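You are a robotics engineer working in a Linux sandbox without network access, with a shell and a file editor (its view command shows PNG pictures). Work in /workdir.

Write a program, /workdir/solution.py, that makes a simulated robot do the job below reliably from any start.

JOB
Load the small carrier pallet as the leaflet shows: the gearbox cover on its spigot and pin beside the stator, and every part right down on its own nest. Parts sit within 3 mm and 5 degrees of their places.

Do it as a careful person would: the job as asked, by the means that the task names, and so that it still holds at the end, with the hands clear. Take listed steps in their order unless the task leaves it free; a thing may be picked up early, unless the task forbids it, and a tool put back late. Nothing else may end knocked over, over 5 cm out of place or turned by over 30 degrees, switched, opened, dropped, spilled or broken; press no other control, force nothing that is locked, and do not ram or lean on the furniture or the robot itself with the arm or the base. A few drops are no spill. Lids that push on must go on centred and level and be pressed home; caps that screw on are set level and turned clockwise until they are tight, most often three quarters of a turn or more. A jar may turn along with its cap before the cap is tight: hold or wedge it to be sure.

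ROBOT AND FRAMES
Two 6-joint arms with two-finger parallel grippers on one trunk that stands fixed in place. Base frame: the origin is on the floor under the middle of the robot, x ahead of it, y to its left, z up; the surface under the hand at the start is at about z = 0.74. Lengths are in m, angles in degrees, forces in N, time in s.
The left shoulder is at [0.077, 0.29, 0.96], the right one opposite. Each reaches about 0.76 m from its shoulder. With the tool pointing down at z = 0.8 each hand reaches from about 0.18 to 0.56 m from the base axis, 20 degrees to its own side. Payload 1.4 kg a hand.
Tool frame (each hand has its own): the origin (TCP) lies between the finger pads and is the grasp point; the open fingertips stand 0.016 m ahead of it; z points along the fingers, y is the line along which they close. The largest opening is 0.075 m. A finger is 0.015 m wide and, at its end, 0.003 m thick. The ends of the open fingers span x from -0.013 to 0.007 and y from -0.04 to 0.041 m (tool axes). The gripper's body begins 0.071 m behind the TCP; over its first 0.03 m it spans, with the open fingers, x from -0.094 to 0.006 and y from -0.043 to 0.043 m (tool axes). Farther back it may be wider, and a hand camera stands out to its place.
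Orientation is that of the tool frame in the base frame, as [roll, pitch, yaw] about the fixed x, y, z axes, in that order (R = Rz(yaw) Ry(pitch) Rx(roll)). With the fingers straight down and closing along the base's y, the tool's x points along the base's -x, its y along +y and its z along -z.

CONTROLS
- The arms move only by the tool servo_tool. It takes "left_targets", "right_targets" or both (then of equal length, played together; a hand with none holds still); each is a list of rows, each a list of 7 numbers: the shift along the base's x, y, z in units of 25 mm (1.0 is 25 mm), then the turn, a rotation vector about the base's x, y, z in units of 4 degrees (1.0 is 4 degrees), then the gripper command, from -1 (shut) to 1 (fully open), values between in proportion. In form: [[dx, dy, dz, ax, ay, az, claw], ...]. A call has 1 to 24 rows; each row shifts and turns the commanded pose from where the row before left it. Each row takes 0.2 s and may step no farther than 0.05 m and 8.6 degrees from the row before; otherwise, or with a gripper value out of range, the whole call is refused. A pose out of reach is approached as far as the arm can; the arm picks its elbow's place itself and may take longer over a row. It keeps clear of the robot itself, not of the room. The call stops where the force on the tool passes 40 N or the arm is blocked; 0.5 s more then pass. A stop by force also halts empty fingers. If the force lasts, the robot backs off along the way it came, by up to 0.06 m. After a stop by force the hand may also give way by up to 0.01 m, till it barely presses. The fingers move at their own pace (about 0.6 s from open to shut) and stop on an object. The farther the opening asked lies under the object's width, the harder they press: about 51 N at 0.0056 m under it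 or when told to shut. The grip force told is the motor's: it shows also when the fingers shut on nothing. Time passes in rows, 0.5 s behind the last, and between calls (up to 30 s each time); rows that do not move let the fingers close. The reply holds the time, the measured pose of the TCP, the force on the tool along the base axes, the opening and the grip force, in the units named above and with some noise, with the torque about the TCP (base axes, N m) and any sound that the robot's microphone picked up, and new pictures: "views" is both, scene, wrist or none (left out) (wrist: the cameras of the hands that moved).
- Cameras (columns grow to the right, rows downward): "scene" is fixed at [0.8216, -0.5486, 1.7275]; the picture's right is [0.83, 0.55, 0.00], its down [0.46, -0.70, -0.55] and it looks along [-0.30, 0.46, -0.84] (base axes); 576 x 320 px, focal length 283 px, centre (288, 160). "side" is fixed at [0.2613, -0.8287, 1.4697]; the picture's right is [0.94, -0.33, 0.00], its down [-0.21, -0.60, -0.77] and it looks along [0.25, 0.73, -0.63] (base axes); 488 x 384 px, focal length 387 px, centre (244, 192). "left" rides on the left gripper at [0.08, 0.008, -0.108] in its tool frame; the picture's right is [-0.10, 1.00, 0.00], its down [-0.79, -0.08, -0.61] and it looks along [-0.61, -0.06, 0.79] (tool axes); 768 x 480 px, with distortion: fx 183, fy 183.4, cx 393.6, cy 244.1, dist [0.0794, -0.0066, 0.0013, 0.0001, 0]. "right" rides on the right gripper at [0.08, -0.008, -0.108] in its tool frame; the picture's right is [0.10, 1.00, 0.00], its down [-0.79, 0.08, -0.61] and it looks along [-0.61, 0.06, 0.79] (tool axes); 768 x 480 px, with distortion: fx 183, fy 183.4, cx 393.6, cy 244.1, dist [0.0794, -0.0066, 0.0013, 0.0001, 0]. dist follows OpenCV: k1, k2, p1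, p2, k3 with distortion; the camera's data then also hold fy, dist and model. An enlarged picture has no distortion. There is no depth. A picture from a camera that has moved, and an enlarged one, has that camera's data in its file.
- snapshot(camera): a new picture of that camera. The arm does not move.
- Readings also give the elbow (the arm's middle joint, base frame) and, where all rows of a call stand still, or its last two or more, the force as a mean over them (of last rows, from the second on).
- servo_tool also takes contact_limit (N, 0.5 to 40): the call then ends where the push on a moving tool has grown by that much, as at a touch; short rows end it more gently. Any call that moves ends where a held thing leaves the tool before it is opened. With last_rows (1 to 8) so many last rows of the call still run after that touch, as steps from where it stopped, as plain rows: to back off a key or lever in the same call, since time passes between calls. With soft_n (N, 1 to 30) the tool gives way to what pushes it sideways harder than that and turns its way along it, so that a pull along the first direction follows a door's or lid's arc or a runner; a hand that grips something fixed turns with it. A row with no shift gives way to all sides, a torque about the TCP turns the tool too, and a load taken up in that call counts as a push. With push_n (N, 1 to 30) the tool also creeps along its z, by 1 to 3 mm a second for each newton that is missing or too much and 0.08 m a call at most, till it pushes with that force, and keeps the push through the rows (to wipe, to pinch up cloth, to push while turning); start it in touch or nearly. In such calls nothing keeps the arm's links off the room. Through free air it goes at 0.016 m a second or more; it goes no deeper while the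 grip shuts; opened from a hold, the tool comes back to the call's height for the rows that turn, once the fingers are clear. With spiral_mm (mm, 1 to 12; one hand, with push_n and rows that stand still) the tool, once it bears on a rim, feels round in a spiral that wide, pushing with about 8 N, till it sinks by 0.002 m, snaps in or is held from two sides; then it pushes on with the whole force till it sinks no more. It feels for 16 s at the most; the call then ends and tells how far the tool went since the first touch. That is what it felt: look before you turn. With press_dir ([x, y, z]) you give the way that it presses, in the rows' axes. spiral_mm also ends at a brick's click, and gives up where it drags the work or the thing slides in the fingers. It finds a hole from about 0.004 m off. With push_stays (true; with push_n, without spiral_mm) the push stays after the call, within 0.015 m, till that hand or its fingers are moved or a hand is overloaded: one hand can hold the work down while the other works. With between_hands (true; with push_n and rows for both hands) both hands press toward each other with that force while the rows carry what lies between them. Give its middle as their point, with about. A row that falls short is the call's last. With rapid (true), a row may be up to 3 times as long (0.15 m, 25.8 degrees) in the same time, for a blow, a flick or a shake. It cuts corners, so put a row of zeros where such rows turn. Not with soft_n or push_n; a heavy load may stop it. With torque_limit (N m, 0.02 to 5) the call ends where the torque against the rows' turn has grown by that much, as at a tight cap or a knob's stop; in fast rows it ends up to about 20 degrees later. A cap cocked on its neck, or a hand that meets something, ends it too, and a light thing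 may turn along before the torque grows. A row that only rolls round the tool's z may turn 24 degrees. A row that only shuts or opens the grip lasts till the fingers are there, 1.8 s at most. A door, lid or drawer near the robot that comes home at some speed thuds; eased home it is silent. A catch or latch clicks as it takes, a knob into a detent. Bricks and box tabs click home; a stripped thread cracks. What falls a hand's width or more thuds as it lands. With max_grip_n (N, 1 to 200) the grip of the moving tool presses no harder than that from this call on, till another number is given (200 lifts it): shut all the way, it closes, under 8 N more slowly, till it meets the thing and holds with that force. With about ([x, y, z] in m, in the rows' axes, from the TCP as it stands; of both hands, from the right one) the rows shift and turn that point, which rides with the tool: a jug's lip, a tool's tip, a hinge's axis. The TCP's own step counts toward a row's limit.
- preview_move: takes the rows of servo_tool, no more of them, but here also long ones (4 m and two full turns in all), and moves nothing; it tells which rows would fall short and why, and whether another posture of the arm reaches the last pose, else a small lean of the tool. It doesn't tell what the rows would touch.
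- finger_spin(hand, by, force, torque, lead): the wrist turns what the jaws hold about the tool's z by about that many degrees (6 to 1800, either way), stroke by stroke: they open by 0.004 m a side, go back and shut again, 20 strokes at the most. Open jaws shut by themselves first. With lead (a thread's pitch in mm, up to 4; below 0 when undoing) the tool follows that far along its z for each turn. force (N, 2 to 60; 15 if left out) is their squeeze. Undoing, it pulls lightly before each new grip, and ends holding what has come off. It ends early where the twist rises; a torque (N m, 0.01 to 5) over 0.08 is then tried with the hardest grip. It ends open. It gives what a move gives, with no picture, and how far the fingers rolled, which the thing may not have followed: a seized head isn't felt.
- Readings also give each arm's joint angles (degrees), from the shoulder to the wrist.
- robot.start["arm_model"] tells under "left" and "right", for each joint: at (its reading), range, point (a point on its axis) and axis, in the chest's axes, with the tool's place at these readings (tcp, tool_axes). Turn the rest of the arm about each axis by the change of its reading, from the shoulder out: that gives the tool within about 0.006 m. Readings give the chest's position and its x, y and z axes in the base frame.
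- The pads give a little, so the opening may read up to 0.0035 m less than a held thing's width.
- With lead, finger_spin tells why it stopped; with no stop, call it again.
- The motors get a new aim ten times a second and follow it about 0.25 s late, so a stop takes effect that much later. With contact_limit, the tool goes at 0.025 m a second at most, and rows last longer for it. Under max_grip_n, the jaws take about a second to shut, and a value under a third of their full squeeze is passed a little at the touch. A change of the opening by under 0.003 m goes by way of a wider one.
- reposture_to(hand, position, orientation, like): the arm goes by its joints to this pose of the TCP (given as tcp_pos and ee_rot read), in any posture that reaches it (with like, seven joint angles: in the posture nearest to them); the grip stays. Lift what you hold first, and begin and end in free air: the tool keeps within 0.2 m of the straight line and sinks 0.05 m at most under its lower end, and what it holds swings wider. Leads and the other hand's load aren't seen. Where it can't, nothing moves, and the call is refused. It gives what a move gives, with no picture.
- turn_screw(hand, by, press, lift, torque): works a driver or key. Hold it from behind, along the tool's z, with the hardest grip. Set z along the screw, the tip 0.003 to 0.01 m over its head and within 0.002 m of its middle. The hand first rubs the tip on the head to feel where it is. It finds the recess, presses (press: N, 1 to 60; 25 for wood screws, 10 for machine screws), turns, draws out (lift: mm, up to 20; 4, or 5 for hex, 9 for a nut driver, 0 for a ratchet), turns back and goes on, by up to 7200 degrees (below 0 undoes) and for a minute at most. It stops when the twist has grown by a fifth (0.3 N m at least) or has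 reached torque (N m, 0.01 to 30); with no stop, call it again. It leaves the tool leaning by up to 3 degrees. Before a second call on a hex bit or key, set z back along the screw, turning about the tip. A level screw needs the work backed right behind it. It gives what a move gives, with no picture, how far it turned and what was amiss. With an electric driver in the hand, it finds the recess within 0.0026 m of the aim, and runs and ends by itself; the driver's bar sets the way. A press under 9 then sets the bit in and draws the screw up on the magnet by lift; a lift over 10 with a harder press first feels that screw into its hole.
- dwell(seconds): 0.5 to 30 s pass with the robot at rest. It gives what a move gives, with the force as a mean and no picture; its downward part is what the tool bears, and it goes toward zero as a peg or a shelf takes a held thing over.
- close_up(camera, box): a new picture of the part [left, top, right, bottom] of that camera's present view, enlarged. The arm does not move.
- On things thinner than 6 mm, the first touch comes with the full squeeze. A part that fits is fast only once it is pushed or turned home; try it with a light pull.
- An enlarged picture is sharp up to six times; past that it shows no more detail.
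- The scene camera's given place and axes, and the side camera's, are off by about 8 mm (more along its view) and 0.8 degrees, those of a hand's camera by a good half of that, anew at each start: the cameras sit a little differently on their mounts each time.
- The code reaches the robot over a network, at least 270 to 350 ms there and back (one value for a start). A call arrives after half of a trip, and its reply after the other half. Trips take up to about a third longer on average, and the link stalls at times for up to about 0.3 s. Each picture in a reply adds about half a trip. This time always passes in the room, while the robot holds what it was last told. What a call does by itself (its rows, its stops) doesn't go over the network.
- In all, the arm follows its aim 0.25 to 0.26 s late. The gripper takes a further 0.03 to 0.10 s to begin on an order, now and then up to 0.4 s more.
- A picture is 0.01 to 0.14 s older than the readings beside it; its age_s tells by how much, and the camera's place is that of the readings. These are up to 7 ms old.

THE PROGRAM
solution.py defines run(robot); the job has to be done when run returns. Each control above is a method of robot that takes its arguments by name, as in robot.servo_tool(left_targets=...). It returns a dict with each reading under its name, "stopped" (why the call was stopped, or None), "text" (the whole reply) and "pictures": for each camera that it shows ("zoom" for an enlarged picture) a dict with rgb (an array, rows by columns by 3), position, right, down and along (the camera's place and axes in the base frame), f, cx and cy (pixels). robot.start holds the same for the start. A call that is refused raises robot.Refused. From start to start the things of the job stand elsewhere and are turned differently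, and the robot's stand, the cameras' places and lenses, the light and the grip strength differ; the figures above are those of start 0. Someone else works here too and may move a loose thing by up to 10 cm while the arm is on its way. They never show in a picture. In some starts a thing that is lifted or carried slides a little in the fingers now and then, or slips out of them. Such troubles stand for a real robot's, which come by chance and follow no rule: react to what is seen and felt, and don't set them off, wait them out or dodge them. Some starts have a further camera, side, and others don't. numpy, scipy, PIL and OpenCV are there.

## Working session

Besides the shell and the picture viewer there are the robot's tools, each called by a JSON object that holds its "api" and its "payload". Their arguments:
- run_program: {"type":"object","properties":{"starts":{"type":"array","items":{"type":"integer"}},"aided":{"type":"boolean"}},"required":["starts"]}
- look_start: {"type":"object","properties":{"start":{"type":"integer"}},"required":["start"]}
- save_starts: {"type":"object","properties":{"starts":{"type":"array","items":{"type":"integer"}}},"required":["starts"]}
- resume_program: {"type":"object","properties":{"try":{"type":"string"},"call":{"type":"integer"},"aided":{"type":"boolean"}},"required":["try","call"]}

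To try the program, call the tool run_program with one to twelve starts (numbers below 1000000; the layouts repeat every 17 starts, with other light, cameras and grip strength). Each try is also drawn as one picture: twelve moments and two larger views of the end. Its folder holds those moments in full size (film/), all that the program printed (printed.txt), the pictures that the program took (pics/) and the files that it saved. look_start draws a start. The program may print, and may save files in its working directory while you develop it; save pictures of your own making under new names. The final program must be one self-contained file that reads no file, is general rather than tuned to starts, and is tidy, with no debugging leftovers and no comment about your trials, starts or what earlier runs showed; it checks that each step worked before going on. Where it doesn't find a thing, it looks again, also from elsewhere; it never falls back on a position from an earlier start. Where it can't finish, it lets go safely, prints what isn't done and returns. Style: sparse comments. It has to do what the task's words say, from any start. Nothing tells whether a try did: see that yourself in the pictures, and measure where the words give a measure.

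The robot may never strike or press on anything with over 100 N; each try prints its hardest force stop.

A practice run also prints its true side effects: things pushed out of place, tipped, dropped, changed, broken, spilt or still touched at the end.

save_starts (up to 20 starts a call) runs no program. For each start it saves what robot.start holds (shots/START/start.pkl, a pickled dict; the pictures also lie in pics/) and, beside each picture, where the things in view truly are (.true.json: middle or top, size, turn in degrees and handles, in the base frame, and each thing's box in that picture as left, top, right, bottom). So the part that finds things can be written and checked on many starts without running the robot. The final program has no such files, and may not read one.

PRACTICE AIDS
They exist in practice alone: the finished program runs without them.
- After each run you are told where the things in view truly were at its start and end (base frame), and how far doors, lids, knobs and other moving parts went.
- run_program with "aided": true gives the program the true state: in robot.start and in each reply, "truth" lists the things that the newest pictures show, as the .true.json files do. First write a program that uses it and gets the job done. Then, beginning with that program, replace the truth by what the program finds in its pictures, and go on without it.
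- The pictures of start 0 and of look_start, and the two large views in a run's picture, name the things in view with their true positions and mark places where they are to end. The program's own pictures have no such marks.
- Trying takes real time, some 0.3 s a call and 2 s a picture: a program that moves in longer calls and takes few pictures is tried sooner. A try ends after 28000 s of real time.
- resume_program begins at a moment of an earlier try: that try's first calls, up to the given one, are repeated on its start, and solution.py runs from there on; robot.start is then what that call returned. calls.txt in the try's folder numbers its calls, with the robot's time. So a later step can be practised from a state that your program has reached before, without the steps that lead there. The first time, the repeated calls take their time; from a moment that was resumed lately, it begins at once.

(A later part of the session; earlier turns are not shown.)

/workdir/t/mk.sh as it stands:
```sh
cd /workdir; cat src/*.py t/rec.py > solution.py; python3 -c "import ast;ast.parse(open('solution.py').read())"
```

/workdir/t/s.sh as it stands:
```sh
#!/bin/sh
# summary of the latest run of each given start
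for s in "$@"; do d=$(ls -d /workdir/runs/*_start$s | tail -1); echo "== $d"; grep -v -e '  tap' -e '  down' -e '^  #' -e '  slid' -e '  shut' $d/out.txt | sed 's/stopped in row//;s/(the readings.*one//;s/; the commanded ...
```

```bash
cd /workdir; cat src/h_job.py; cat t/rec.py
```

```text
# ------------------------------------------------------------------ the job

UPRIGHT, LYING, LEANING = (0,), (90, 104), (18,)


class Job:
    def __init__(self, robot):
        self.robot = robot
        self.arms = [Arm(robot, side) for side in ("left", "right")]
        self.parts = kit()
        self.pallet, self.leaflet = Thing("pallet", pallet_shape()), Thing("leaflet", leaflet_shape())
        self.rack, self.trunk = Thing("rack", rack_shape(), period=180), Thing("trunk", trunk_shape())
        self.trunk.T = np.eye(4)
        self.arm = self.held = self.hold = None

    def scenery(self, *without):
        things = [self.pallet, self.leaflet, self.rack, self.trunk, *self.parts]
        return [(t.shape, t.T) for t in things if t.T is not None and t not in (self.held, *without)]

    def seated(self, part):
        if part.T is None:
            return False
        nest = self.pallet.T @ part.nest
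        miss = difference(part.T, nest)
        turned = part.period and abs(miss[5]) > 3.5 * DEG
        # A part that has missed its spigot, cup or pin stands 8 mm higher there at least.
        lift = (apply(part.T, part.shape.points) - apply(nest, part.shape.points))[:, 2]
        return norm(miss[:2]) < 4 * MM and lift.max() < 6.5 * MM and not turned

    # Getting about.

    def park(self):
        self.travel(np.array([55 if self.arm.side == "left" else -55, -5, 90, 80, 0, 0]) * DEG)

    def use(self, arm):
        if self.arm not in (arm, None):
            self.park()
            arm.adrift = True
        self.arm = arm

    def route(self, goal):
        """The lowest way to a posture that keeps clear of everything."""
        def via(q, height, inward):
            T = arm.tool(q)
            return arm.posture(shifted(T, UP * max(TABLE + height - T[2, 3], 0) - heading(q[0]) * inward))

        arm, ways = self.arm, []
        spheres = np.vstack([hand_spheres(arm.width), hand_spheres(arm.opening or arm.width)])
        if self.held:
            skin = self.held.shape.skin()
            spheres = np.vstack([spheres, np.c_[apply(self.hold, skin[:, :3]), skin[:, 3] + MM]])
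        base, bends = arm.base(arm.x), arm.bends(goal, arm.x)
        for height in 0, 0.1, 0.13, 0.16, 0.2, 0.26:
            first, last = via(arm.q, height, 0), via(goal, height, 0)
            for inward in 0, 0.06, 0.14:
                corners = [first, via(first, 0, inward), via(last, 0, inward), last] if inward else [first, last]
                corners = np.array([arm.q, *corners, goal])
                corners = corners[np.r_[True, norm(np.diff(corners, axis=0))[1:] > 0.01, True]]
                path = np.vstack([np.linspace(a, b, int(abs(b - a).max() / 0.04) + 2)[1:] for a, b in zip(corners, corners[1:])])
                gaps = clearance(np.array([base @ forward(arm.side, q + bends) for q in path]), spheres, self.scenery())
                ways.append(((np.maximum(0.03 - gaps, 0) ** 3).sum() / 0.01 ** 3 + 20 * (height + inward), gaps.min(), corners[1:]))
        _, gap, corners = min(ways, key=lambda way: way[0])
        if gap < 0.01: print("  travel gap %.0f" % (gap / MM), len(corners))  # DEV
        return corners

    def travel(self, goal):
        for pace in (0.02 if self.held else 0.03), 0.015, 0.01:
            if self.arm.glide(self.route(goal), pace):
                return
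        raise Hitch("the arm's way is blocked")

    def rise(self, height):
        T = shifted(self.arm.tool(), UP * height)
        self.arm.slide(T, 0.006)
        if T[2, 3] - self.arm.tool()[2, 3] > 0.008:
            self.arm.settle(T, PINCH, (5, 5, 6, 2, 2, 2), tries=5)

    def overlook(self, point, arm=None, distance=0.36, swing=0, slant=10):
        """Aims a camera at a point, from as near the given slant as the reach allows."""
        arm = arm or min(self.arms, key=lambda a: norm(point - shoulder(a.side)) - 0.05 * (a is self.arm))
        self.use(arm)
        outward = bearing_of(point - shoulder(arm.side))
        yaw = outward + swing * DEG
        for angle in np.array(sorted(range(-25, 65, 5), key=lambda a: abs(a - slant))) * DEG:
            eye, R = point + distance * (UP * np.cos(angle) - heading(yaw) * np.sin(angle)), tool_axes(yaw, angle - 8 * DEG)
            T = pose(R, eye - R @ arm.given_mount[:3, 3])
            q = arm.solve(T)
            if (q > Q_MIN + np.array([8, 8, 18, 8, 8, 8]) * DEG).all() and (q < Q_MAX - 4 * DEG).all() and T[2, 3] > TABLE + 0.13:
                arm.opening = 4 * MM
                return self.travel(q)
        self.overlook(point + 0.3 * (shoulder(arm.side) + 0.45 * heading(outward) - point) * [1, 1, 0], arm)

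    # Finding things.

    def look(self, points=None, margin=0.015):
        view = self.arm.look(points, margin)
        view.others = self.scenery(self.leaflet, self.trunk)
        if self.held:
            view.others.append((self.held.shape, self.arm.tool() @ self.hold))
        view.names = [(t.name, T) for t in [self.pallet, self.rack, *self.parts] for s, T in view.others if s is t.shape]  # DEV
        return view

    def calibrate(self):
        view = self.look(apply(self.pallet.T, self.pallet.shape.points[::20]), 0.02)
        fit = self.arm.learn(view, self.pallet.shape, self.pallet.T, spread(0.01, 0.01))
        show("pallet", view, self.pallet, fit, self.pallet.T)  # DEV
        return view

    def find_pallet(self):
        """Finds the pallet and learns each arm's errors from how it shows in several postures."""
        pallet = self.pallet
        pictures = [(p, camera_pose(p)) for p in self.robot.start["pictures"].values()]
        for arm in self.arms:
            for swing in 0, 20, -20, 40, -40:
                rough = rails_pose(pictures) if pallet.T is None else pallet.T
                self.overlook(rough[:3, 3], arm, 0.4, swing)
                view = arm.look(apply(rough, pallet.shape.points[::20]), 0.05)
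                pictures.append((view.picture, view.T))
                doubt = spread((20, 20, 0.01), (0.01, 0.01, 4)) if pallet.T is None else spread(0.01, 0.01)
                fit = arm.learn(view, pallet.shape, rough, doubt, least=0.45)
                show("pallet", view, pallet, fit, rough)  # DEV
                if fit.match:
                    break
            else:
                raise Hitch("the pallet was not found")
            if pallet.T is None:
                pallet.T = levelled(fit.T)
                self.leaflet.T = pallet.T @ pose(p=[0.187, 0, 0])
                arm.learn(view, pallet.shape, pallet.T, spread(0.01, 0.01))
            for distance, swing, slant in (0.45, 35, 50), (0.27, 0, 30), (0.45, -35, 50):
                self.overlook(pallet.T[:3, 3], arm, distance, swing, slant)
                self.calibrate()
        view = self.look()
        fit = view.search(self.leaflet.shape, self.leaflet.T, spread((10, 40, 0.5), (0.2, 0.2, 3)))
        show("leaflet", view, self.leaflet, fit, self.leaflet.T)  # DEV
        if fit.match > 0.6 and fit.count > 60:
            self.leaflet.T = fit.T

    def seek(self, view, thing, places, tilts, ease=0.0):
        """Looks for a thing in a wide picture and makes sure of it in a close one."""
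        view.others = self.scenery(self.trunk)
        fit = detect(view, thing, places, tilts)
        if fit.match > 0.42 - ease:
            close = self.look(apply(fit.T, thing.shape.points[::5]), 0.02)
            ray = np.r_[unit(fit.T[:3, 3] - close.T[:3, 3]), 0, 0, 0]
            doubt = spread(4, 4 if any(tilts) else (1.5, 1.5, 3))
            fine = max((close.search(thing.shape, nudged(fit.T, ray * depth), doubt) for depth in (0, -0.012)), key=lambda f: f.match)
            show("seek %.2f" % fit.match, close, thing, fine, fit.T)  # DEV
            if credit(close, thing, fine) > (0.44 if thing.period or thing.red else 0.52 if any(tilts) else 0.6) - ease:
                thing.T = fine.T
                if tilt_of(fine.T) < 4 * DEG and fine.T[2, 3] < TABLE + 0.006:
                    thing.T = levelled(nudged(fine.T, ray * (TABLE - fine.T[2, 3]) / ray[2]))

    def survey(self, things):
        """Searches the whole table, and again from other sides while something is missing."""
        places = apply(self.pallet.T, grid(-0.42, 0.36, -0.66, 0.66, 0.0018))
        spots = [(0.08, -0.38), (-0.1, -0.44), (-0.25, -0.42), (-0.29, -0.12), (-0.25, 0.35), (0.08, 0.38), (-0.1, 0.44), (-0.29, 0.12)]
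        for swing, ease in (0, 0), (20, 0), (-25, 0.08):
            for spot in spots:
                missing = sorted((t for t in things if t.T is None), key=lambda t: -t.core - (t is self.rack))
                if not missing or swing and missing == [self.rack]:
                    return
                self.overlook(apply(self.pallet.T, [*spot, 0]), distance=0.38, swing=swing)
                self.calibrate()
                view = self.look()
                self.robot.extra("survey", view)  # DEV
                for tilts in (UPRIGHT, LYING) if swing else (UPRIGHT,):
                    for thing in missing:
                        if thing.T is None and (tilts is UPRIGHT or thing.height > 2 * thing.core):
                            self.seek(view, thing, places, tilts, ease)

    def recover(self, part):
        """Looks for a part round where it was lost, on the table or the pallet, and then everywhere."""
        if part.lost_at is not None:
            x, y, _ = apply(inv(self.pallet.T), part.lost_at)
            places = grid(x - 0.15, x + 0.15, y - 0.15, y + 0.15, 0.0018)
            places[..., 2] = (abs(places[..., :2]) < PLATE_HALF * MM).all(-1) * max(part.nest[2, 3], PLATE * MM)
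            places = apply(self.pallet.T, places)
            for swing, ease in (0, 0), (30, 0.04), (-30, 0.08):
                self.overlook(apply(self.pallet.T, [x, y, 0]), distance=0.33, swing=swing)
                self.calibrate()
                view = self.look(places[::20, ::20].reshape(-1, 3), 0.05)
                self.robot.extra("survey", view)  # DEV
                for tilts in UPRIGHT, LYING if part.height > 2 * part.core else LEANING:
                    self.seek(view, part, places, tilts, ease)
                    if part.T is not None:
                        return
        self.survey([part])
        if part.T is None:
            raise Stuck("it was not found")

    def sight(self, part):
        """Measures a part again where it was last seen; tells by how much that moved it."""
        view = self.look(apply(part.T, part.shape.points[::5]))
        before = part.T[:3, 3]
        ray = unit(before - view.T[:3, 3])
        fit = track(view, part, [(part.T, spread(1.5, 1))] + [(shifted(part.T, ray * depth), spread(4.5, (2, 2, 3)))
                                                              for depth in (0, 0.007, -0.007)])
        show("sight", view, part, fit, part.T)  # DEV
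        if fit.match < 0.7 * part.usual:
            part.lose()
            raise Hitch("it is not where it was")
        part.T = levelled(fit.T, fit.T[2, 3]) if tilt_of(fit.T) < 2 * DEG else fit.T
        return norm(fit.T[:3, 3] - before)

    def inspect(self):
        """Measures how the held part lies in the fingers."""
        arm, part = self.arm, self.held
        view = self.look(apply(arm.tool() @ self.hold, part.shape.points[::5]), 0.012)
        tool = arm.tool()
        guesses = [(tool @ self.hold, spread(1, 0.7))]
        for swing in 0, 5, -5, 10, -10, 16, -16, 24, -24, 34, -34:
            T = tool @ pose(ry(swing * DEG), PINCH) @ pose(p=-PINCH) @ self.hold
            guesses += [(shifted(T, -UP * drop), carried(spread(3, 3), T[:3, 3] - apply(tool, PINCH))) for drop in (0, 0.006)]
        fit = track(view, part, guesses)
        show("held w%.1f" % (arm.width / MM), view, part, fit, tool @ self.hold)  # DEV
        if fit.match < 0.62 * part.usual:
            raise Hitch("it does not show in the fingers")
        self.hold = inv(tool) @ fit.T

    # Moving parts.

    def pick(self, part, move):
        arm, top = move.arm, apply(part.T, part.shape.points)[:, 2].max()
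        self.use(arm)
        arm.opening = opening_for(move.grip)
        clear = top - apply(part.T @ move.grasp, PINCH)[2] + 0.02
        self.travel(arm.posture(shifted(part.T @ move.grasp, UP * (clear + 0.03))))
        self.sight(part)
        if arm.solve(part.T @ move.grasp)[2] < STRAIGHTEST + 2 * DEG:
            raise Hitch("it is farther out than it seemed")
        arm.slide(shifted(part.T @ move.grasp, UP * clear))
        for _ in range(3):
            arm.settle(shifted(part.T @ move.grasp, UP * clear), PINCH, (2, 2, 5, 1.5, 1.5, 1.5))
            if self.sight(part) < 3 * MM:
                break
        T = part.T @ move.grasp
        arm.slide(T, 0.005)
        print("  slid", difference(T, arm.tool()) / _U)  # DEV
        if arm.settle(T, PINCH, (1.2, 1.2, 1.2, 1, 1, 1)) > 4:
            raise Hitch("the fingers do not get round it")
        arm.grip(0)
        print("  shut", difference(T, arm.tool()) / _U, round(arm.width / MM, 1))  # DEV
        if abs(arm.width + MM - move.grip[2]) > 5 * MM:
            arm.grip(opening_for(move.grip))
            raise Hitch("the fingers did not close on it")
        self.held, self.hold = part, inv(arm.tool()) @ part.T
        arm.load = (-UP * part.weight, apply(self.hold, part.middle))
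        self.rise(0.03)
        self.inspect()

    def lower(self, target, start):
        """Steps the held part down from a height over its target; tells how high it has stayed."""
        arm, kicks = self.arm, self.arm.kicks.copy()
        for height in np.arange(start, -0.005, -0.003):
            arm.settle(shifted(target, UP * height) @ inv(self.hold), self.hold[:3, 3], (0.8, 0.8, 1, 1, 1, 1), tries=2)
            left = (arm.tool() @ self.hold)[2, 3] - target[2, 3]
            print("   down %.0f" % (height / MM), difference(arm.tool() @ self.hold, target) / _U)  # DEV
            if left < 0.001 or left > height + (0.008 if left > 0.003 else 0.003):
                break
        arm.kicks = kicks
        return left

    def put(self, target, entry):
        """Sets the held part down, over a spigot or into a cup of this depth."""
        arm, part = self.arm, self.held

        def over(height):
            return shifted(target, UP * (entry + height)) @ inv(self.hold)

        self.travel(arm.posture(over(0.03)))
        self.inspect()
        self.calibrate()
        place = target[:3, 3]
        for shift in (0, 0), (0, 0), (-1.5, 0), (1.5, 0), (0, 1.5), (0, -1.5):
            spin = 0 if part.period else yaw_of(inv(target) @ arm.tool() @ self.hold)
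            target = pose(target[:3, :3] @ rz(spin), place + rz(arm.q[0]) @ [*shift, 0] * MM)
            arm.slide(over(0.008), 0.005)
            arm.settle(over(0.006), self.hold[:3, 3], (1.5, 1.5, 3, 1, 1, 1))
            self.inspect()
            self.calibrate()
            if arm.settle(over(0.004), self.hold[:3, 3], (0.5, 0.5, 2, 0.7, 0.7, 0.4 if part.period else 2)) > 4:
                continue
            if self.lower(target, entry) < max(entry - 0.006, 0.004):
                return
        raise Hitch("it does not go down")

    def release(self, opening):
        arm, part = self.arm, self.held
        part.T, self.held, arm.load = arm.tool() @ self.hold, None, None
        arm.play([arm.resting(arm.motors)])
        arm.grip(opening)
        self.rise(apply(part.T, part.shape.points)[:, 2].max() - apply(arm.tool(), PINCH)[2] + 0.04)

    def draw_in(self, part):
        """Hooks a part that stands too far out by its bore and pulls it nearer."""
        arm = min(self.arms, key=lambda a: norm(part.T[:3, 3] - shoulder(a.side)))
        outward, others = bearing_of(part.T[:3, 3] - shoulder(arm.side)), self.scenery(part)
        pulls = [-0.065 * heading(outward + a * DEG) for a in (0, 20, -20)]
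        gaps = clearance(np.array([shifted(part.T, pull) for pull in pulls]), part.shape.skin(), others, floor=0)
        pull = pulls[np.minimum(gaps, 0.02).argmax()]
        roll = max((np.pi / 2, -np.pi / 2), key=lambda r: clearance(
            np.array([hook_pose(part, shifted(part.T, pull * k), arm, r) for k in (0, 1, 1.4)]), hand_spheres(0), others).min())
        self.use(arm)
        arm.opening = MM
        self.travel(arm.posture(shifted(hook_pose(part, part.T, arm, roll), UP * 0.06)))
        self.sight(part)
        T = hook_pose(part, part.T, arm, roll)
        arm.slide(T, 0.005)
        arm.settle(T, PINCH, (2, 2, 2, 2, 2, 2), tries=6)
        print("  hooked", difference(T, arm.tool()) / _U, arm.q // DEG, round(180 - tilt_of(T) / DEG))  # DEV
        arm.load = (part.weight * (0.45 * UP - 0.7 * unit(pull)), PINCH)
        T = hook_pose(part, shifted(part.T, pull), arm, roll)
        arm.slide(T, 0.003)
        print("  pulled", difference(T, arm.tool()) / _U, (arm.aim - arm.q) / DEG)  # DEV
        arm.load = None
        self.rise(0.06)
        part.T, part.lost_at = None, part.T[:3, 3] + pull

    def blocker(self, part):
        """A loose part that rests on this one or hangs over it."""
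        lifted = np.array([shifted(part.T, UP * height) for height in np.arange(0.015, 0.031, 0.003)])
        for other in self.parts:
            if other is not part and other.T is not None and not self.seated(other):
                if clearance(np.linalg.inv(lifted) @ other.T, other.shape.skin(), [(part.shape, np.eye(4))], floor=-1).min() < -2 * MM:
                    return other

    def advance(self, part, aside=False):
        """Makes one move with a part, or with what is in its way."""
        other = None if aside else self.blocker(part)
        if other:
            part, aside = other, other.step > part.step
        reach = min(norm((part.T[:3, 3] - shoulder(arm.side))[:2]) for arm in self.arms)
        if part.bore and reach > FARTHEST:
            return self.draw_in(part)
        move = plan_move(part, self.arms, self.pallet.T, self.scenery(part), aside)
        if part.bore and reach > FARTHEST - 0.06 and move.cost > 4.5 * REGRASP:
            return self.draw_in(part)
        if not move.arm:
            raise Stuck("no grasp reaches it")
        self.pick(part, move)
        on_nest = norm(move.target[:3, 3] - apply(self.pallet.T, part.nest[:3, 3])) < MM
        self.put(move.target, part.entry * on_nest)
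        self.release(opening_for(move.grip))
        if on_nest:
            self.calibrate()
        self.sight(part)

    def back_off(self):
        """After a hitch: sets down what is still held where it came from, and lifts the hand clear."""
        arm, part = self.arm, self.held
        if part:
            with suppress(Hitch):
                if arm.width > 2 * MM:
                    self.travel(arm.posture(shifted(part.T, UP * 0.025) @ inv(self.hold)))
                    self.lower(part.T, 0.018)
            self.held = arm.load = None
            part.T, part.lost_at = None, arm.tool()[:3, 3]
            arm.grip(min(arm.width + 0.018, WIDEST))
        arm.load = None
        self.rise(max(TABLE + 0.12 - arm.tool()[2, 3], 0.01))

    def load(self, part):
        for _ in range(10):
            try:
                if part.T is None:
                    self.recover(part)
                if self.seated(part):
                    return
                self.advance(part)
            except (Hitch, self.robot.Refused) as hitch:
                print(f"{part.name}: {hitch}")
                self.back_off()
                if isinstance(hitch, Stuck):
                    return

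    def check(self):
        """Measures every loaded part once more, from another side too where it is in doubt."""
        doubtful = list(filter(self.seated, self.parts))
        for swing in 0, 30, -30:
            self.overlook(apply(self.pallet.T, [-0.04, 0, 0]), distance=0.34, swing=swing, slant=20)
            view = self.calibrate()
            for part in doubtful[:]:
                fit = view.refine(part.shape, part.T, spread(0.7, 0.7), reach=4)
                show("check", view, part, fit, part.T)  # DEV
                if credit(view, part, fit) > 0.42 and norm(difference(fit.T, part.T)[:3]) < 3 * MM:
                    doubtful.remove(part)
            if not doubtful:
                return
        for part in doubtful:
            part.lose()

    def work(self):
        for arm in self.arms:
            self.arm = arm
            self.park()
            arm.learn_fingers()
        self.find_pallet()
        self.survey([self.rack, *self.parts])
        for _ in range(3):
            for part in self.parts:
                self.load(part)
            self.check()
            left = [part for part in self.parts if not self.seated(part)]
            if not left:
                return
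            for part in left:
                part.lose()


def run(robot):
    job = Job(robot)
    try:
        job.work()
    except (Hitch, robot.Refused) as hitch:
        print(f"Stopped: {hitch}")
        job.back_off()
    with suppress(Hitch, robot.Refused):
        job.park()
    left = [part.name for part in job.parts if not job.seated(part)]
    print("Not on its nest: " + ", ".join(left) if left else "The pallet is loaded.")

import pickle as _pk, time as _time
class Rec:
    def __init__(s, robot):
        s.r = robot; s.log = []; s.start = robot.start; s.Refused = robot.Refused; s.note = None; s.shown = []; s.extras = []; s.truth = {}
        s.add('start', {}, robot.start)
    def add(s, name, k, r):
        d = {a: b for a, b in r.items() if a != 'pictures'}
        for t in r.get('truth') or []: s.truth[t['name']] = t
        for p in r.get('pictures', {}).values(): p['call'] = len(s.log)
        d['pictures'] = {c: dict({a: b for a, b in p.items() if a != 'rgb'}, jpg=cv2.imencode('.jpg', np.ascontiguousarray(p['rgb'][..., ::-1]), [1, 95, cv2.IMWRITE_JPEG_SAMPLING_FACTOR, cv2.IMWRITE_JPEG_SAMPLING_FACTOR_444])[1].tobytes()) for c, p in r.get('pictures', {}).items()}
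        s.log.append((name, k, d, s.note))
    def __getattr__(s, name):
        def f(**k):
            r = getattr(s.r, name)(**k); s.add(name, k, r); return r
        return f
    def extra(s, tag, view, **k):
        s.extras.append(dict(k, tag=tag, call=view.picture['call'], C=view.T.copy(), q=view.q, others=getattr(view,"names",[]), free=cv2.imencode('.png', view.free.astype('u1'))[1].tobytes()))
    def save(s):
        _pk.dump(s.log, open('log.pkl', 'wb')); _pk.dump(s.extras, open('extras.pkl', 'wb'))
_U = np.repeat([MM, DEG], 3)
def show(tag, view, thing, fit, prior):
    _rec.extra(tag, view, name=thing.name, T=fit.T, prior=prior, match=fit.match, count=fit.count, cov=fit.cov)
    t = [t for n, t in _rec.truth.items() if all(w in n.split() for w in thing.name.split()) and 'leaflet' not in n and thing.name != 'pallet']
    print('  #%d %s %s m%.2f n%d' % (view.picture['call'], tag, thing.name if tag != thing.name else '', fit.match, fit.count), difference(fit.T, prior) / _U,
          *(['truth', np.array(t[0]['centre'][:2]) * 1000, round((t[0]['foot_top_z'][0] - TABLE) * 1000), t[0]['yaw'], t[0]['tilt']] if t else []))
_run = run
def run(robot):
    global _rec
    np.set_printoptions(precision=1, suppress=True, linewidth=170)
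    _rec = Rec(robot)
    import io, contextlib, traceback, re
    buf = io.StringIO(); t0 = _time.process_time()
    try:
        with contextlib.redirect_stdout(buf):
            _run(_rec)
    except Exception:
        buf.write(traceback.format_exc()); raise
    finally:
        _rec.save()
        open('out.txt', 'w').write(re.sub(r'(?<=\S) +', ' ', buf.getvalue()).replace('[ ', '[') + 'cpu %.0f\n' % (_time.process_time() - t0))
        print(buf.getvalue()[-80:])
```

```bash
cd /workdir; sh t/mk.sh; wc -l solution.py; df -h /workdir | tail -1
```

```text
1550 solution.py
/dev/vda        252G  3.5G   78G   5% /
```

{"api": "run_program", "payload": {"starts": [1,4,5,6,7,8], "aided": true}}

```text
start 1: the program ran to its end; ended at 825 s after 437 calls; force stops 0; side effects: none; picture: runs/020_start1/film.png
truly, at the start (base frame, m): small gearbox cover middle [0.618, 0.379, 0.763], turned 104.0 degrees; small wound stator middle [0.743, -0.457, 0.762], turned -121.0 degrees; small end shield middle [0.322, 0.156, 0.756], turned 155.0 degrees; small drive gear middle [0.302, -0.239, 0.753], turned -60.0 degrees; pinion shaft middle [0.451, -0.306, 0.77], turned -169.0 degrees; finished rotor middle [0.299, -0.386, 0.782], turned 121.0 degrees; wide sealed bearing middle [0.384, -0.419, 0.747], turned 50.0 degrees; narrow sealed bearing middle [0.458, -0.424, 0.745], turned -124.0 degrees; small carrier pallet middle [0.57, -0.05, 0.766], turned -90.0 degrees
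truly, at the end (base frame, m): small gearbox cover middle [0.64, 0.033, 0.801], turned -90.0 degrees; small wound stator middle [0.64, -0.155, 0.789], turned -89.0 degrees; small end shield middle [0.496, 0.068, 0.79], turned -90.0 degrees; small drive gear middle [0.518, -0.042, 0.783], turned -68.0 degrees; pinion shaft middle [0.454, -0.042, 0.794], turned -138.0 degrees; finished rotor middle [0.486, -0.12, 0.806], turned -178.0 degrees; wide sealed bearing middle [0.52, -0.198, 0.777], turned 85.0 degrees; narrow sealed bearing middle [0.456, -0.198, 0.775], turned -88.0 degrees
 -0.2  0.2  0.3  0.2  0. ] truth [ 456. -198.] 30 -88.0 0
The pallet is loaded.

start 4: the program ran to its end; ended at 691 s after 388 calls; force stops 0; side effects: none; picture: runs/020_start4/film.png
truly, at the start (base frame, m): small gearbox cover middle [0.258, 0.832, 0.763], turned -178.0 degrees; small wound stator middle [0.643, 0.279, 0.762], turned -50.0 degrees; small end shield middle [0.079, 0.647, 0.756], turned -131.0 degrees; small drive gear middle [0.296, 0.135, 0.753], turned 68.0 degrees; pinion shaft middle [0.709, 0.138, 0.77], turned 57.0 degrees; finished rotor middle [0.521, 0.244, 0.782], turned 130.0 degrees; wide sealed bearing middle [0.45, -0.009, 0.747], turned -37.0 degrees; narrow sealed bearing middle [0.409, 0.087, 0.745], turned 115.0 degrees; small carrier pallet middle [0.368, 0.438, 0.766], turned -45.0 degrees; pallet leaflet middle [0.565, 0.631, 0.873], turned -42.0 degrees
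truly, at the end (base frame, m): small gearbox cover middle [0.359, 0.547, 0.801], turned -45.0 degrees; small wound stator middle [0.49, 0.413, 0.789], turned -44.0 degrees; small end shield middle [0.232, 0.469, 0.79], turned -45.0 degrees; small drive gear middle [0.325, 0.407, 0.783], turned 123.0 degrees; pinion shaft middle [0.28, 0.362, 0.794], turned 138.0 degrees; finished rotor middle [0.358, 0.33, 0.806], turned -180.0 degrees; wide sealed bearing middle [0.437, 0.298, 0.777], turned 4.0 degrees; narrow sealed bearing middle [0.392, 0.253, 0.775], turned 115.0 degrees; small carrier pallet middle [0.368, 0.438, 0.766], turned -45.0 degrees; pallet leaflet middle [0.565, 0.631, 0.873], turned -42.0 degrees
.3  1.5  0.1 -0.3 -0.1  0. ] truth [280. 362.] 24 138.0 0
The pallet is loaded.

start 5: the program ran to its end; ended at 883 s after 475 calls; force stops 0; side effects: none; picture: runs/020_start5/film.png
truly, at the start (base frame, m): small gearbox cover middle [0.771, 0.369, 0.763], turned 20.0 degrees; small wound stator middle [0.708, -0.357, 0.762], turned 38.0 degrees; small end shield middle [0.494, 0.352, 0.756], turned 36.0 degrees; small drive gear middle [0.3, -0.2, 0.753], turned 152.0 degrees; pinion shaft middle [0.296, -0.368, 0.77], turned -163.0 degrees; finished rotor middle [0.334, -0.064, 0.782], turned -144.0 degrees; wide sealed bearing middle [0.403, -0.518, 0.747], turned -77.0 degrees; narrow sealed bearing middle [0.438, -0.246, 0.745], turned 101.0 degrees; small carrier pallet middle [0.57, 0.0, 0.766], turned -90.0 degrees
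truly, at the end (base frame, m): small gearbox cover middle [0.64, 0.083, 0.801], turned -90.0 degrees; small wound stator middle [0.64, -0.105, 0.789], turned -89.0 degrees; small end shield middle [0.496, 0.118, 0.79], turned -90.0 degrees; small drive gear middle [0.518, 0.008, 0.783], turned -176.0 degrees; pinion shaft middle [0.454, 0.008, 0.794], turned -78.0 degrees; finished rotor middle [0.486, -0.07, 0.806], turned -158.0 degrees; wide sealed bearing middle [0.52, -0.148, 0.777], turned -25.0 degrees; narrow sealed bearing middle [0.456, -0.148, 0.775], turned 98.0 degrees
1 -0.3  0.2 -0.3  0.3 -0. ] truth [ 456. -148.] 30 98.0 0
The pallet is loaded.

start 6: the program ran to its end; ended at 847 s after 444 calls; force stops 0; side effects: none; picture: runs/020_start6/film.png
truly, at the start (base frame, m): small gearbox cover middle [0.68, 0.312, 0.763], turned 9.0 degrees; small wound stator middle [0.723, -0.399, 0.762], turned -82.0 degrees; small end shield middle [0.426, 0.239, 0.756], turned 62.0 degrees; small drive gear middle [0.313, -0.269, 0.753], turned 67.0 degrees; pinion shaft middle [0.281, -0.371, 0.77], turned -24.0 degrees; finished rotor middle [0.453, -0.366, 0.766], turned 91.0 degrees; wide sealed bearing middle [0.521, -0.532, 0.747], turned -68.0 degrees; narrow sealed bearing middle [0.413, -0.285, 0.745], turned -148.0 degrees; small carrier pallet middle [0.57, -0.05, 0.766], turned -90.0 degrees
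truly, at the end (base frame, m): small gearbox cover middle [0.64, 0.033, 0.801], turned -90.0 degrees; small wound stator middle [0.639, -0.155, 0.789], turned -89.0 degrees; small end shield middle [0.496, 0.068, 0.79], turned -90.0 degrees; small drive gear middle [0.518, -0.042, 0.783], turned 80.0 degrees; pinion shaft middle [0.454, -0.042, 0.794], turned 65.0 degrees; finished rotor middle [0.486, -0.12, 0.806], turned -99.0 degrees; wide sealed bearing middle [0.52, -0.198, 0.777], turned -23.0 degrees; narrow sealed bearing middle [0.456, -0.198, 0.775], turned -137.0 degrees
-0.2 -0.1  0.1  0.3 -0. ] truth [ 456. -198.] 30 -137.0 0
The pallet is loaded.

start 7: the program ran to its end; ended at 1559 s after 711 calls; force stops 1, the hardest at 40 N; side effects: none; picture: runs/020_start7/film.png
truly, at the start (base frame, m): small gearbox cover middle [0.617, 0.323, 0.763], turned -84.0 degrees; small wound stator middle [0.634, -0.513, 0.762], turned 13.0 degrees; small end shield middle [0.398, 0.247, 0.756], turned 145.0 degrees; small drive gear middle [0.458, -0.358, 0.753], turned 77.0 degrees; pinion shaft middle [0.426, -0.273, 0.77], turned -85.0 degrees; finished rotor middle [0.411, -0.515, 0.782], turned 125.0 degrees; wide sealed bearing middle [0.373, -0.186, 0.747], turned -178.0 degrees; narrow sealed bearing middle [0.377, -0.36, 0.745], turned -45.0 degrees; small carrier pallet middle [0.57, -0.05, 0.766], turned -90.0 degrees
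truly, at the end (base frame, m): small gearbox cover middle [0.64, 0.033, 0.801], turned -90.0 degrees; small wound stator middle [0.64, -0.155, 0.789], turned -89.0 degrees; small end shield middle [0.496, 0.068, 0.79], turned -90.0 degrees; small drive gear middle [0.518, -0.042, 0.783], turned 114.0 degrees; pinion shaft middle [0.454, -0.042, 0.794], turned -54.0 degrees; finished rotor middle [0.432, -0.462, 0.77], turned 179.0 degrees; wide sealed bearing middle [0.52, -0.198, 0.777], turned 175.0 degrees; narrow sealed bearing middle [0.456, -0.198, 0.775], turned -20.0 degrees
 0.4 -0.  -0.   0.3 -0. ] truth [ 456. -198.] 30 -20.0 0
Not on its nest: rotor

start 8: the program ran to its end; ended at 876 s after 461 calls; force stops 0; side effects: none; picture: runs/020_start8/film.png
truly, at the start (base frame, m): small gearbox cover middle [0.727, 0.443, 0.763], turned -72.0 degrees; small wound stator middle [0.712, -0.332, 0.762], turned -63.0 degrees; small end shield middle [0.288, 0.389, 0.756], turned 84.0 degrees; small drive gear middle [0.407, -0.23, 0.753], turned -6.0 degrees; pinion shaft middle [0.366, -0.398, 0.77], turned -121.0 degrees; finished rotor middle [0.526, -0.212, 0.782], turned 3.0 degrees; wide sealed bearing middle [0.455, -0.494, 0.747], turned 2.0 degrees; narrow sealed bearing middle [0.387, -0.326, 0.745], turned 29.0 degrees; small carrier pallet middle [0.57, 0.05, 0.766], turned -90.0 degrees
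truly, at the end (base frame, m): small gearbox cover middle [0.64, 0.133, 0.801], turned -90.0 degrees; small wound stator middle [0.638, -0.055, 0.789], turned -88.0 degrees; small end shield middle [0.496, 0.168, 0.79], turned -90.0 degrees; small drive gear middle [0.518, 0.058, 0.783], turned 24.0 degrees; pinion shaft middle [0.454, 0.058, 0.794], turned -61.0 degrees; finished rotor middle [0.486, -0.02, 0.806], turned -50.0 degrees; wide sealed bearing middle [0.52, -0.098, 0.777], turned 46.0 degrees; narrow sealed bearing middle [0.456, -0.098, 0.775], turned 5.0 degrees
.4  0.6 -0.2 -0.4 -0.1  0. ] truth [454.  58.] 24 -61.0 0
The pallet is loaded.
```

```bash
cd /workdir; N=200 t/s.sh 7 | grep -v '^  settle' | head -80; grep -n 'rotor' runs/020_start7/out.txt | cut -c1-170 | head -70
```

```text
== /workdir/runs/020_start7
plan cover 2.6/2.1 here 0.7 left tilt 40 [0 40.] [69 105 38 0.]
plan stator 12.5/3.0 here 1.2 right tilt 35 [42.5 26 ] [-40 -480 0 5.]
plan stator 2.7/2.3 here 0.5 right tilt 30 [-42.5 26 ] [69 -105 27 0.]
plan rotor 0.7/0.7 here 0.2 right tilt 10 [0 54.] [-83 -70 24 55.]
rotor: it is not where it was
rotor: it was not found
plan gear 1.4/1.2 here 0.3 right tilt 20 [0 30.] [-51 8 30 40.]
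plan shield 1.2/0.9 here 0.2 left tilt 0 [0 30.] [-75 118 34 0.]
plan wide bearing 2.4/2.3 here 0.9 right tilt 10 [0 47.] [-49 -148 30 -5.]
plan narrow bearing 2.4/2.4 here 0.9 right tilt 5 [0 35.] [-113 -148 30 30.]
STOP  2 (right hand): the force on the tool passed its limit at 40 N  [-10.4 31.4 119.2 21.8 0.6 -0.6]
plan pinion 0.9/0.8 here 0.4 right tilt 10 [0 14.] [-115 8 24 35.]
rotor: it was not found
rotor: it was not found
Not on its nest: rotor
cpu 406
13:  #32 seek 0.58 rotor m0.44 n132 [-1.8 1.2 1.5 0.6 1. 0. ] truth [411. -515.] 0 125.0 0
16:  #37 seek 0.71 rotor m0.77 n184 [-0.5 0.7 0.5 0.4 0.3 0. ] truth [411. -515.] 0 125.0 0
134:plan rotor 0.7/0.7 here 0.2 right tilt 10 [0. 54.] [-83. -70. 24. 55.] [-33. 38. 96. 31. 0. -3.] [23. 46. 75. 44. 0. 2.]
135:  #180 sight rotor m0.07 n191 [3.5 3.6 1.4 2.2 -0.6 0. ] truth [432. -462.] -25 179.0 127
136:rotor: it is not where it was
140:  #191 seek 0.37 rotor m0.34 n173 [2.9 0.3 -4.2 -0.5 1.2 0. ] truth [432. -462.] -25 179.0 127
146:  #209 seek 0.45 rotor m0.24 n194 [-5. 3.6 10.5 1.6 0.8 -0.1] truth [432. -462.] -25 179.0 127
150:  #219 seek 0.46 rotor m0.25 n153 [2.7 -0.4 -0.5 -0.2 -2.3 0. ] truth [432. -462.] -25 179.0 127
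152:  #225 seek 0.48 rotor m0.36 n196 [-0.2 -0.4 0.1 -0.5 1.8 1.3] truth [432. -462.] -25 179.0 127
159:  #246 seek 0.44 rotor m0.26 n198 [-0.6 -0.9 -3.9 -2. -1.3 3.1] truth [432. -462.] -25 179.0 127
161:  #250 seek 0.49 rotor m0.29 n154 [4.6 -0.4 -1.5 0.1 -3.3 0. ] truth [432. -462.] -25 179.0 127
162:  #251 seek 0.42 rotor m0.22 n112 [-1.3 -0.4 1.8 1.9 3.3 -0.7] truth [432. -462.] -25 179.0 127
164:  #257 seek 0.39 rotor m0.23 n197 [-6.8 8.8 4.5 0.1 -0.2 1.1] truth [432. -462.] -25 179.0 127
166:  #261 seek 0.37 rotor m0.28 n169 [0.1 1.4 12.6 -2.9 1. -0. ] truth [432. -462.] -25 179.0 127
167:  #262 seek 0.45 rotor m0.39 n196 [-0.2 0.4 -0.5 -0.1 0. 0.2] truth [432. -462.] -25 179.0 127
169:  #266 seek 0.39 rotor m0.29 n196 [3.4 -1.3 0.2 -1.3 -0.4 -0. ] truth [432. -462.] -25 179.0 127
170:  #267 seek 0.36 rotor m0.30 n187 [-0.6 5. 7.1 -0.1 1. 0.6] truth [432. -462.] -25 179.0 127
172:  #271 seek 0.44 rotor m0.29 n201 [0.7 0.3 -0.5 -0.7 -0.1 -1.9] truth [432. -462.] -25 179.0 127
174:  #277 seek 0.45 rotor m0.24 n196 [-7.3 6.1 17.1 1.2 0.4 0.1] truth [432. -462.] -25 179.0 127
177:  #284 seek 0.41 rotor m0.22 n154 [1.7 -3. -0.1 -2.3 -1.2 0.2] truth [432. -462.] -25 179.0 127
178:  #285 seek 0.35 rotor m0.29 n191 [1.2 0.5 1. 0.5 0. 1.6] truth [432. -462.] -25 179.0 127
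180:  #289 seek 0.41 rotor m0.24 n156 [0.3 -0. 1.4 -1. -1. -0. ] truth [432. -462.] -25 179.0 127
181:  #290 seek 0.35 rotor m0.25 n134 [-0.4 0.3 -0.5 0.1 0. 0.4] truth [432. -462.] -25 179.0 127
182:rotor: it was not found
361:  #491 seek 0.39 rotor m0.34 n173 [-1. -0.2 11. -0. 1.7 -0.1] truth [432. -462.] -25 179.0 127
371:  #523 seek 0.45 rotor m0.26 n199 [2.1 -0.1 2.2 -2.4 5.6 0. ] truth [432. -462.] -25 179.0 127
380:  #552 seek 0.41 rotor m0.24 n195 [-6.8 9.1 4.4 0.1 0.3 -0. ] truth [432. -462.] -25 179.0 127
382:  #556 seek 0.36 rotor m0.27 n184 [2.8 1.4 1.3 1. 1.2 0. ] truth [432. -462.] -25 179.0 127
383:  #557 seek 0.44 rotor m0.38 n199 [-1.1 0.1 1.9 -0.1 -0.1 0.4] truth [432. -462.] -25 179.0 127
385:  #561 seek 0.37 rotor m0.27 n196 [4.3 -1. 2. -0.2 -1. 0. ] truth [432. -462.] -25 179.0 127
386:  #562 seek 0.34 rotor m0.30 n189 [-0.7 -0.1 -0.2 -0. 0.1 0. ] truth [432. -462.] -25 179.0 127
388:  #566 seek 0.45 rotor m0.29 n198 [0.4 -0.8 -1.4 -0.4 -0.6 -0.7] truth [432. -462.] -25 179.0 127
390:  #572 seek 0.46 rotor m0.20 n143 [-9.6 10.5 -0.6 -4. -0.8 -0.1] truth [432. -462.] -25 179.0 127
391:  #573 seek 0.42 rotor m0.28 n177 [-2.1 7.7 10.5 -0.5 1.8 -3.1] truth [432. -462.] -25 179.0 127
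394:  #580 seek 0.36 rotor m0.28 n98 [-2.2 1. -11.6 -0.9 -1.2 -0. ] truth [432. -462.] -25 179.0 127
396:  #584 seek 0.36 rotor m0.27 n167 [2.5 0.7 2.5 1.2 -0.4 0. ] truth [432. -462.] -25 179.0 127
397:  #585 seek 0.35 rotor m0.39 n176 [-3. 1.1 7.7 2.5 -0.4 3. ] truth [432. -462.] -25 179.0 127
398:rotor: it was not found
414:  #604 seek 0.38 rotor m0.34 n177 [2.6 0.4 0.4 -0.3 2.3 -0. ] truth [432. -462.] -25 179.0 127
423:  #631 seek 0.46 rotor m0.16 n149 [-9.3 0.1 7.7 -2.2 1.8 0. ] truth [432. -462.] -25 179.0 127
425:  #637 seek 0.46 rotor m0.35 n199 [2.2 -0. -3.7 0. -0.5 -7.9] truth [432. -462.] -25 179.0 127
429:  #647 seek 0.45 rotor m0.42 n155 [-7. 0.5 10.1 0.3 -0. -0.2] truth [432. -462.] -25 179.0 127
433:  #659 seek 0.42 rotor m0.28 n201 [-18.3 6. 17. -2.7 -0.1 -1.6] truth [432. -462.] -25 179.0 127
436:  #668 seek 0.39 rotor m0.23 n198 [-0.2 1.1 0.1 -0.3 -0.6 0. ] truth [432. -462.] -25 179.0 127
438:  #672 seek 0.34 rotor m0.30 n171 [1.9 -1. 0. -1.2 -0.5 0.1] truth [432. -462.] -25 179.0 127
439:  #673 seek 0.43 rotor m0.39 n193 [-0.9 -0. 1.6 -0.1 -0.1 0.2] truth [432. -462.] -25 179.0 127
441:  #677 seek 0.39 rotor m0.24 n189 [4.2 -1. -4.6 -1.8 -0.2 -0. ] truth [432. -462.] -25 179.0 127
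443:  #681 seek 0.40 rotor m0.30 n209 [3.1 -1.5 -5.8 -1.4 -1.3 -5. ] truth [432. -462.] -25 179.0 127
445:  #687 seek 0.41 rotor m0.25 n91 [-3. 1.6 -10.6 -1.1 0.1 0.1] truth [432. -462.] -25 179.0 127
446:  #688 seek 0.40 rotor m0.26 n182 [-3.5 8.5 8.4 -0.8 -1.5 -3.6] truth [432. -462.] -25 179.0 127
449:  #695 seek 0.35 rotor m0.20 n184 [3.4 -6.1 8.7 -0.8 0.5 -0. ] truth [432. -462.] -25 179.0 127
450:  #696 seek 0.41 rotor m0.33 n191 [-0.9 -1.4 3.5 -0. 0.5 0.4] truth [432. -462.] -25 179.0 127
452:  #700 seek 0.38 rotor m0.20 n139 [-2.4 -4.7 -1.8 -0.1 0.6 0. ] truth [432. -462.] -25 179.0 127
453:  #701 seek 0.40 rotor m0.34 n124 [-2.8 -0.1 2.2 -0. 0.8 -0.6] truth [432. -462.] -25 179.0 127
454:rotor: it was not found
467:Not on its nest: rotor
```

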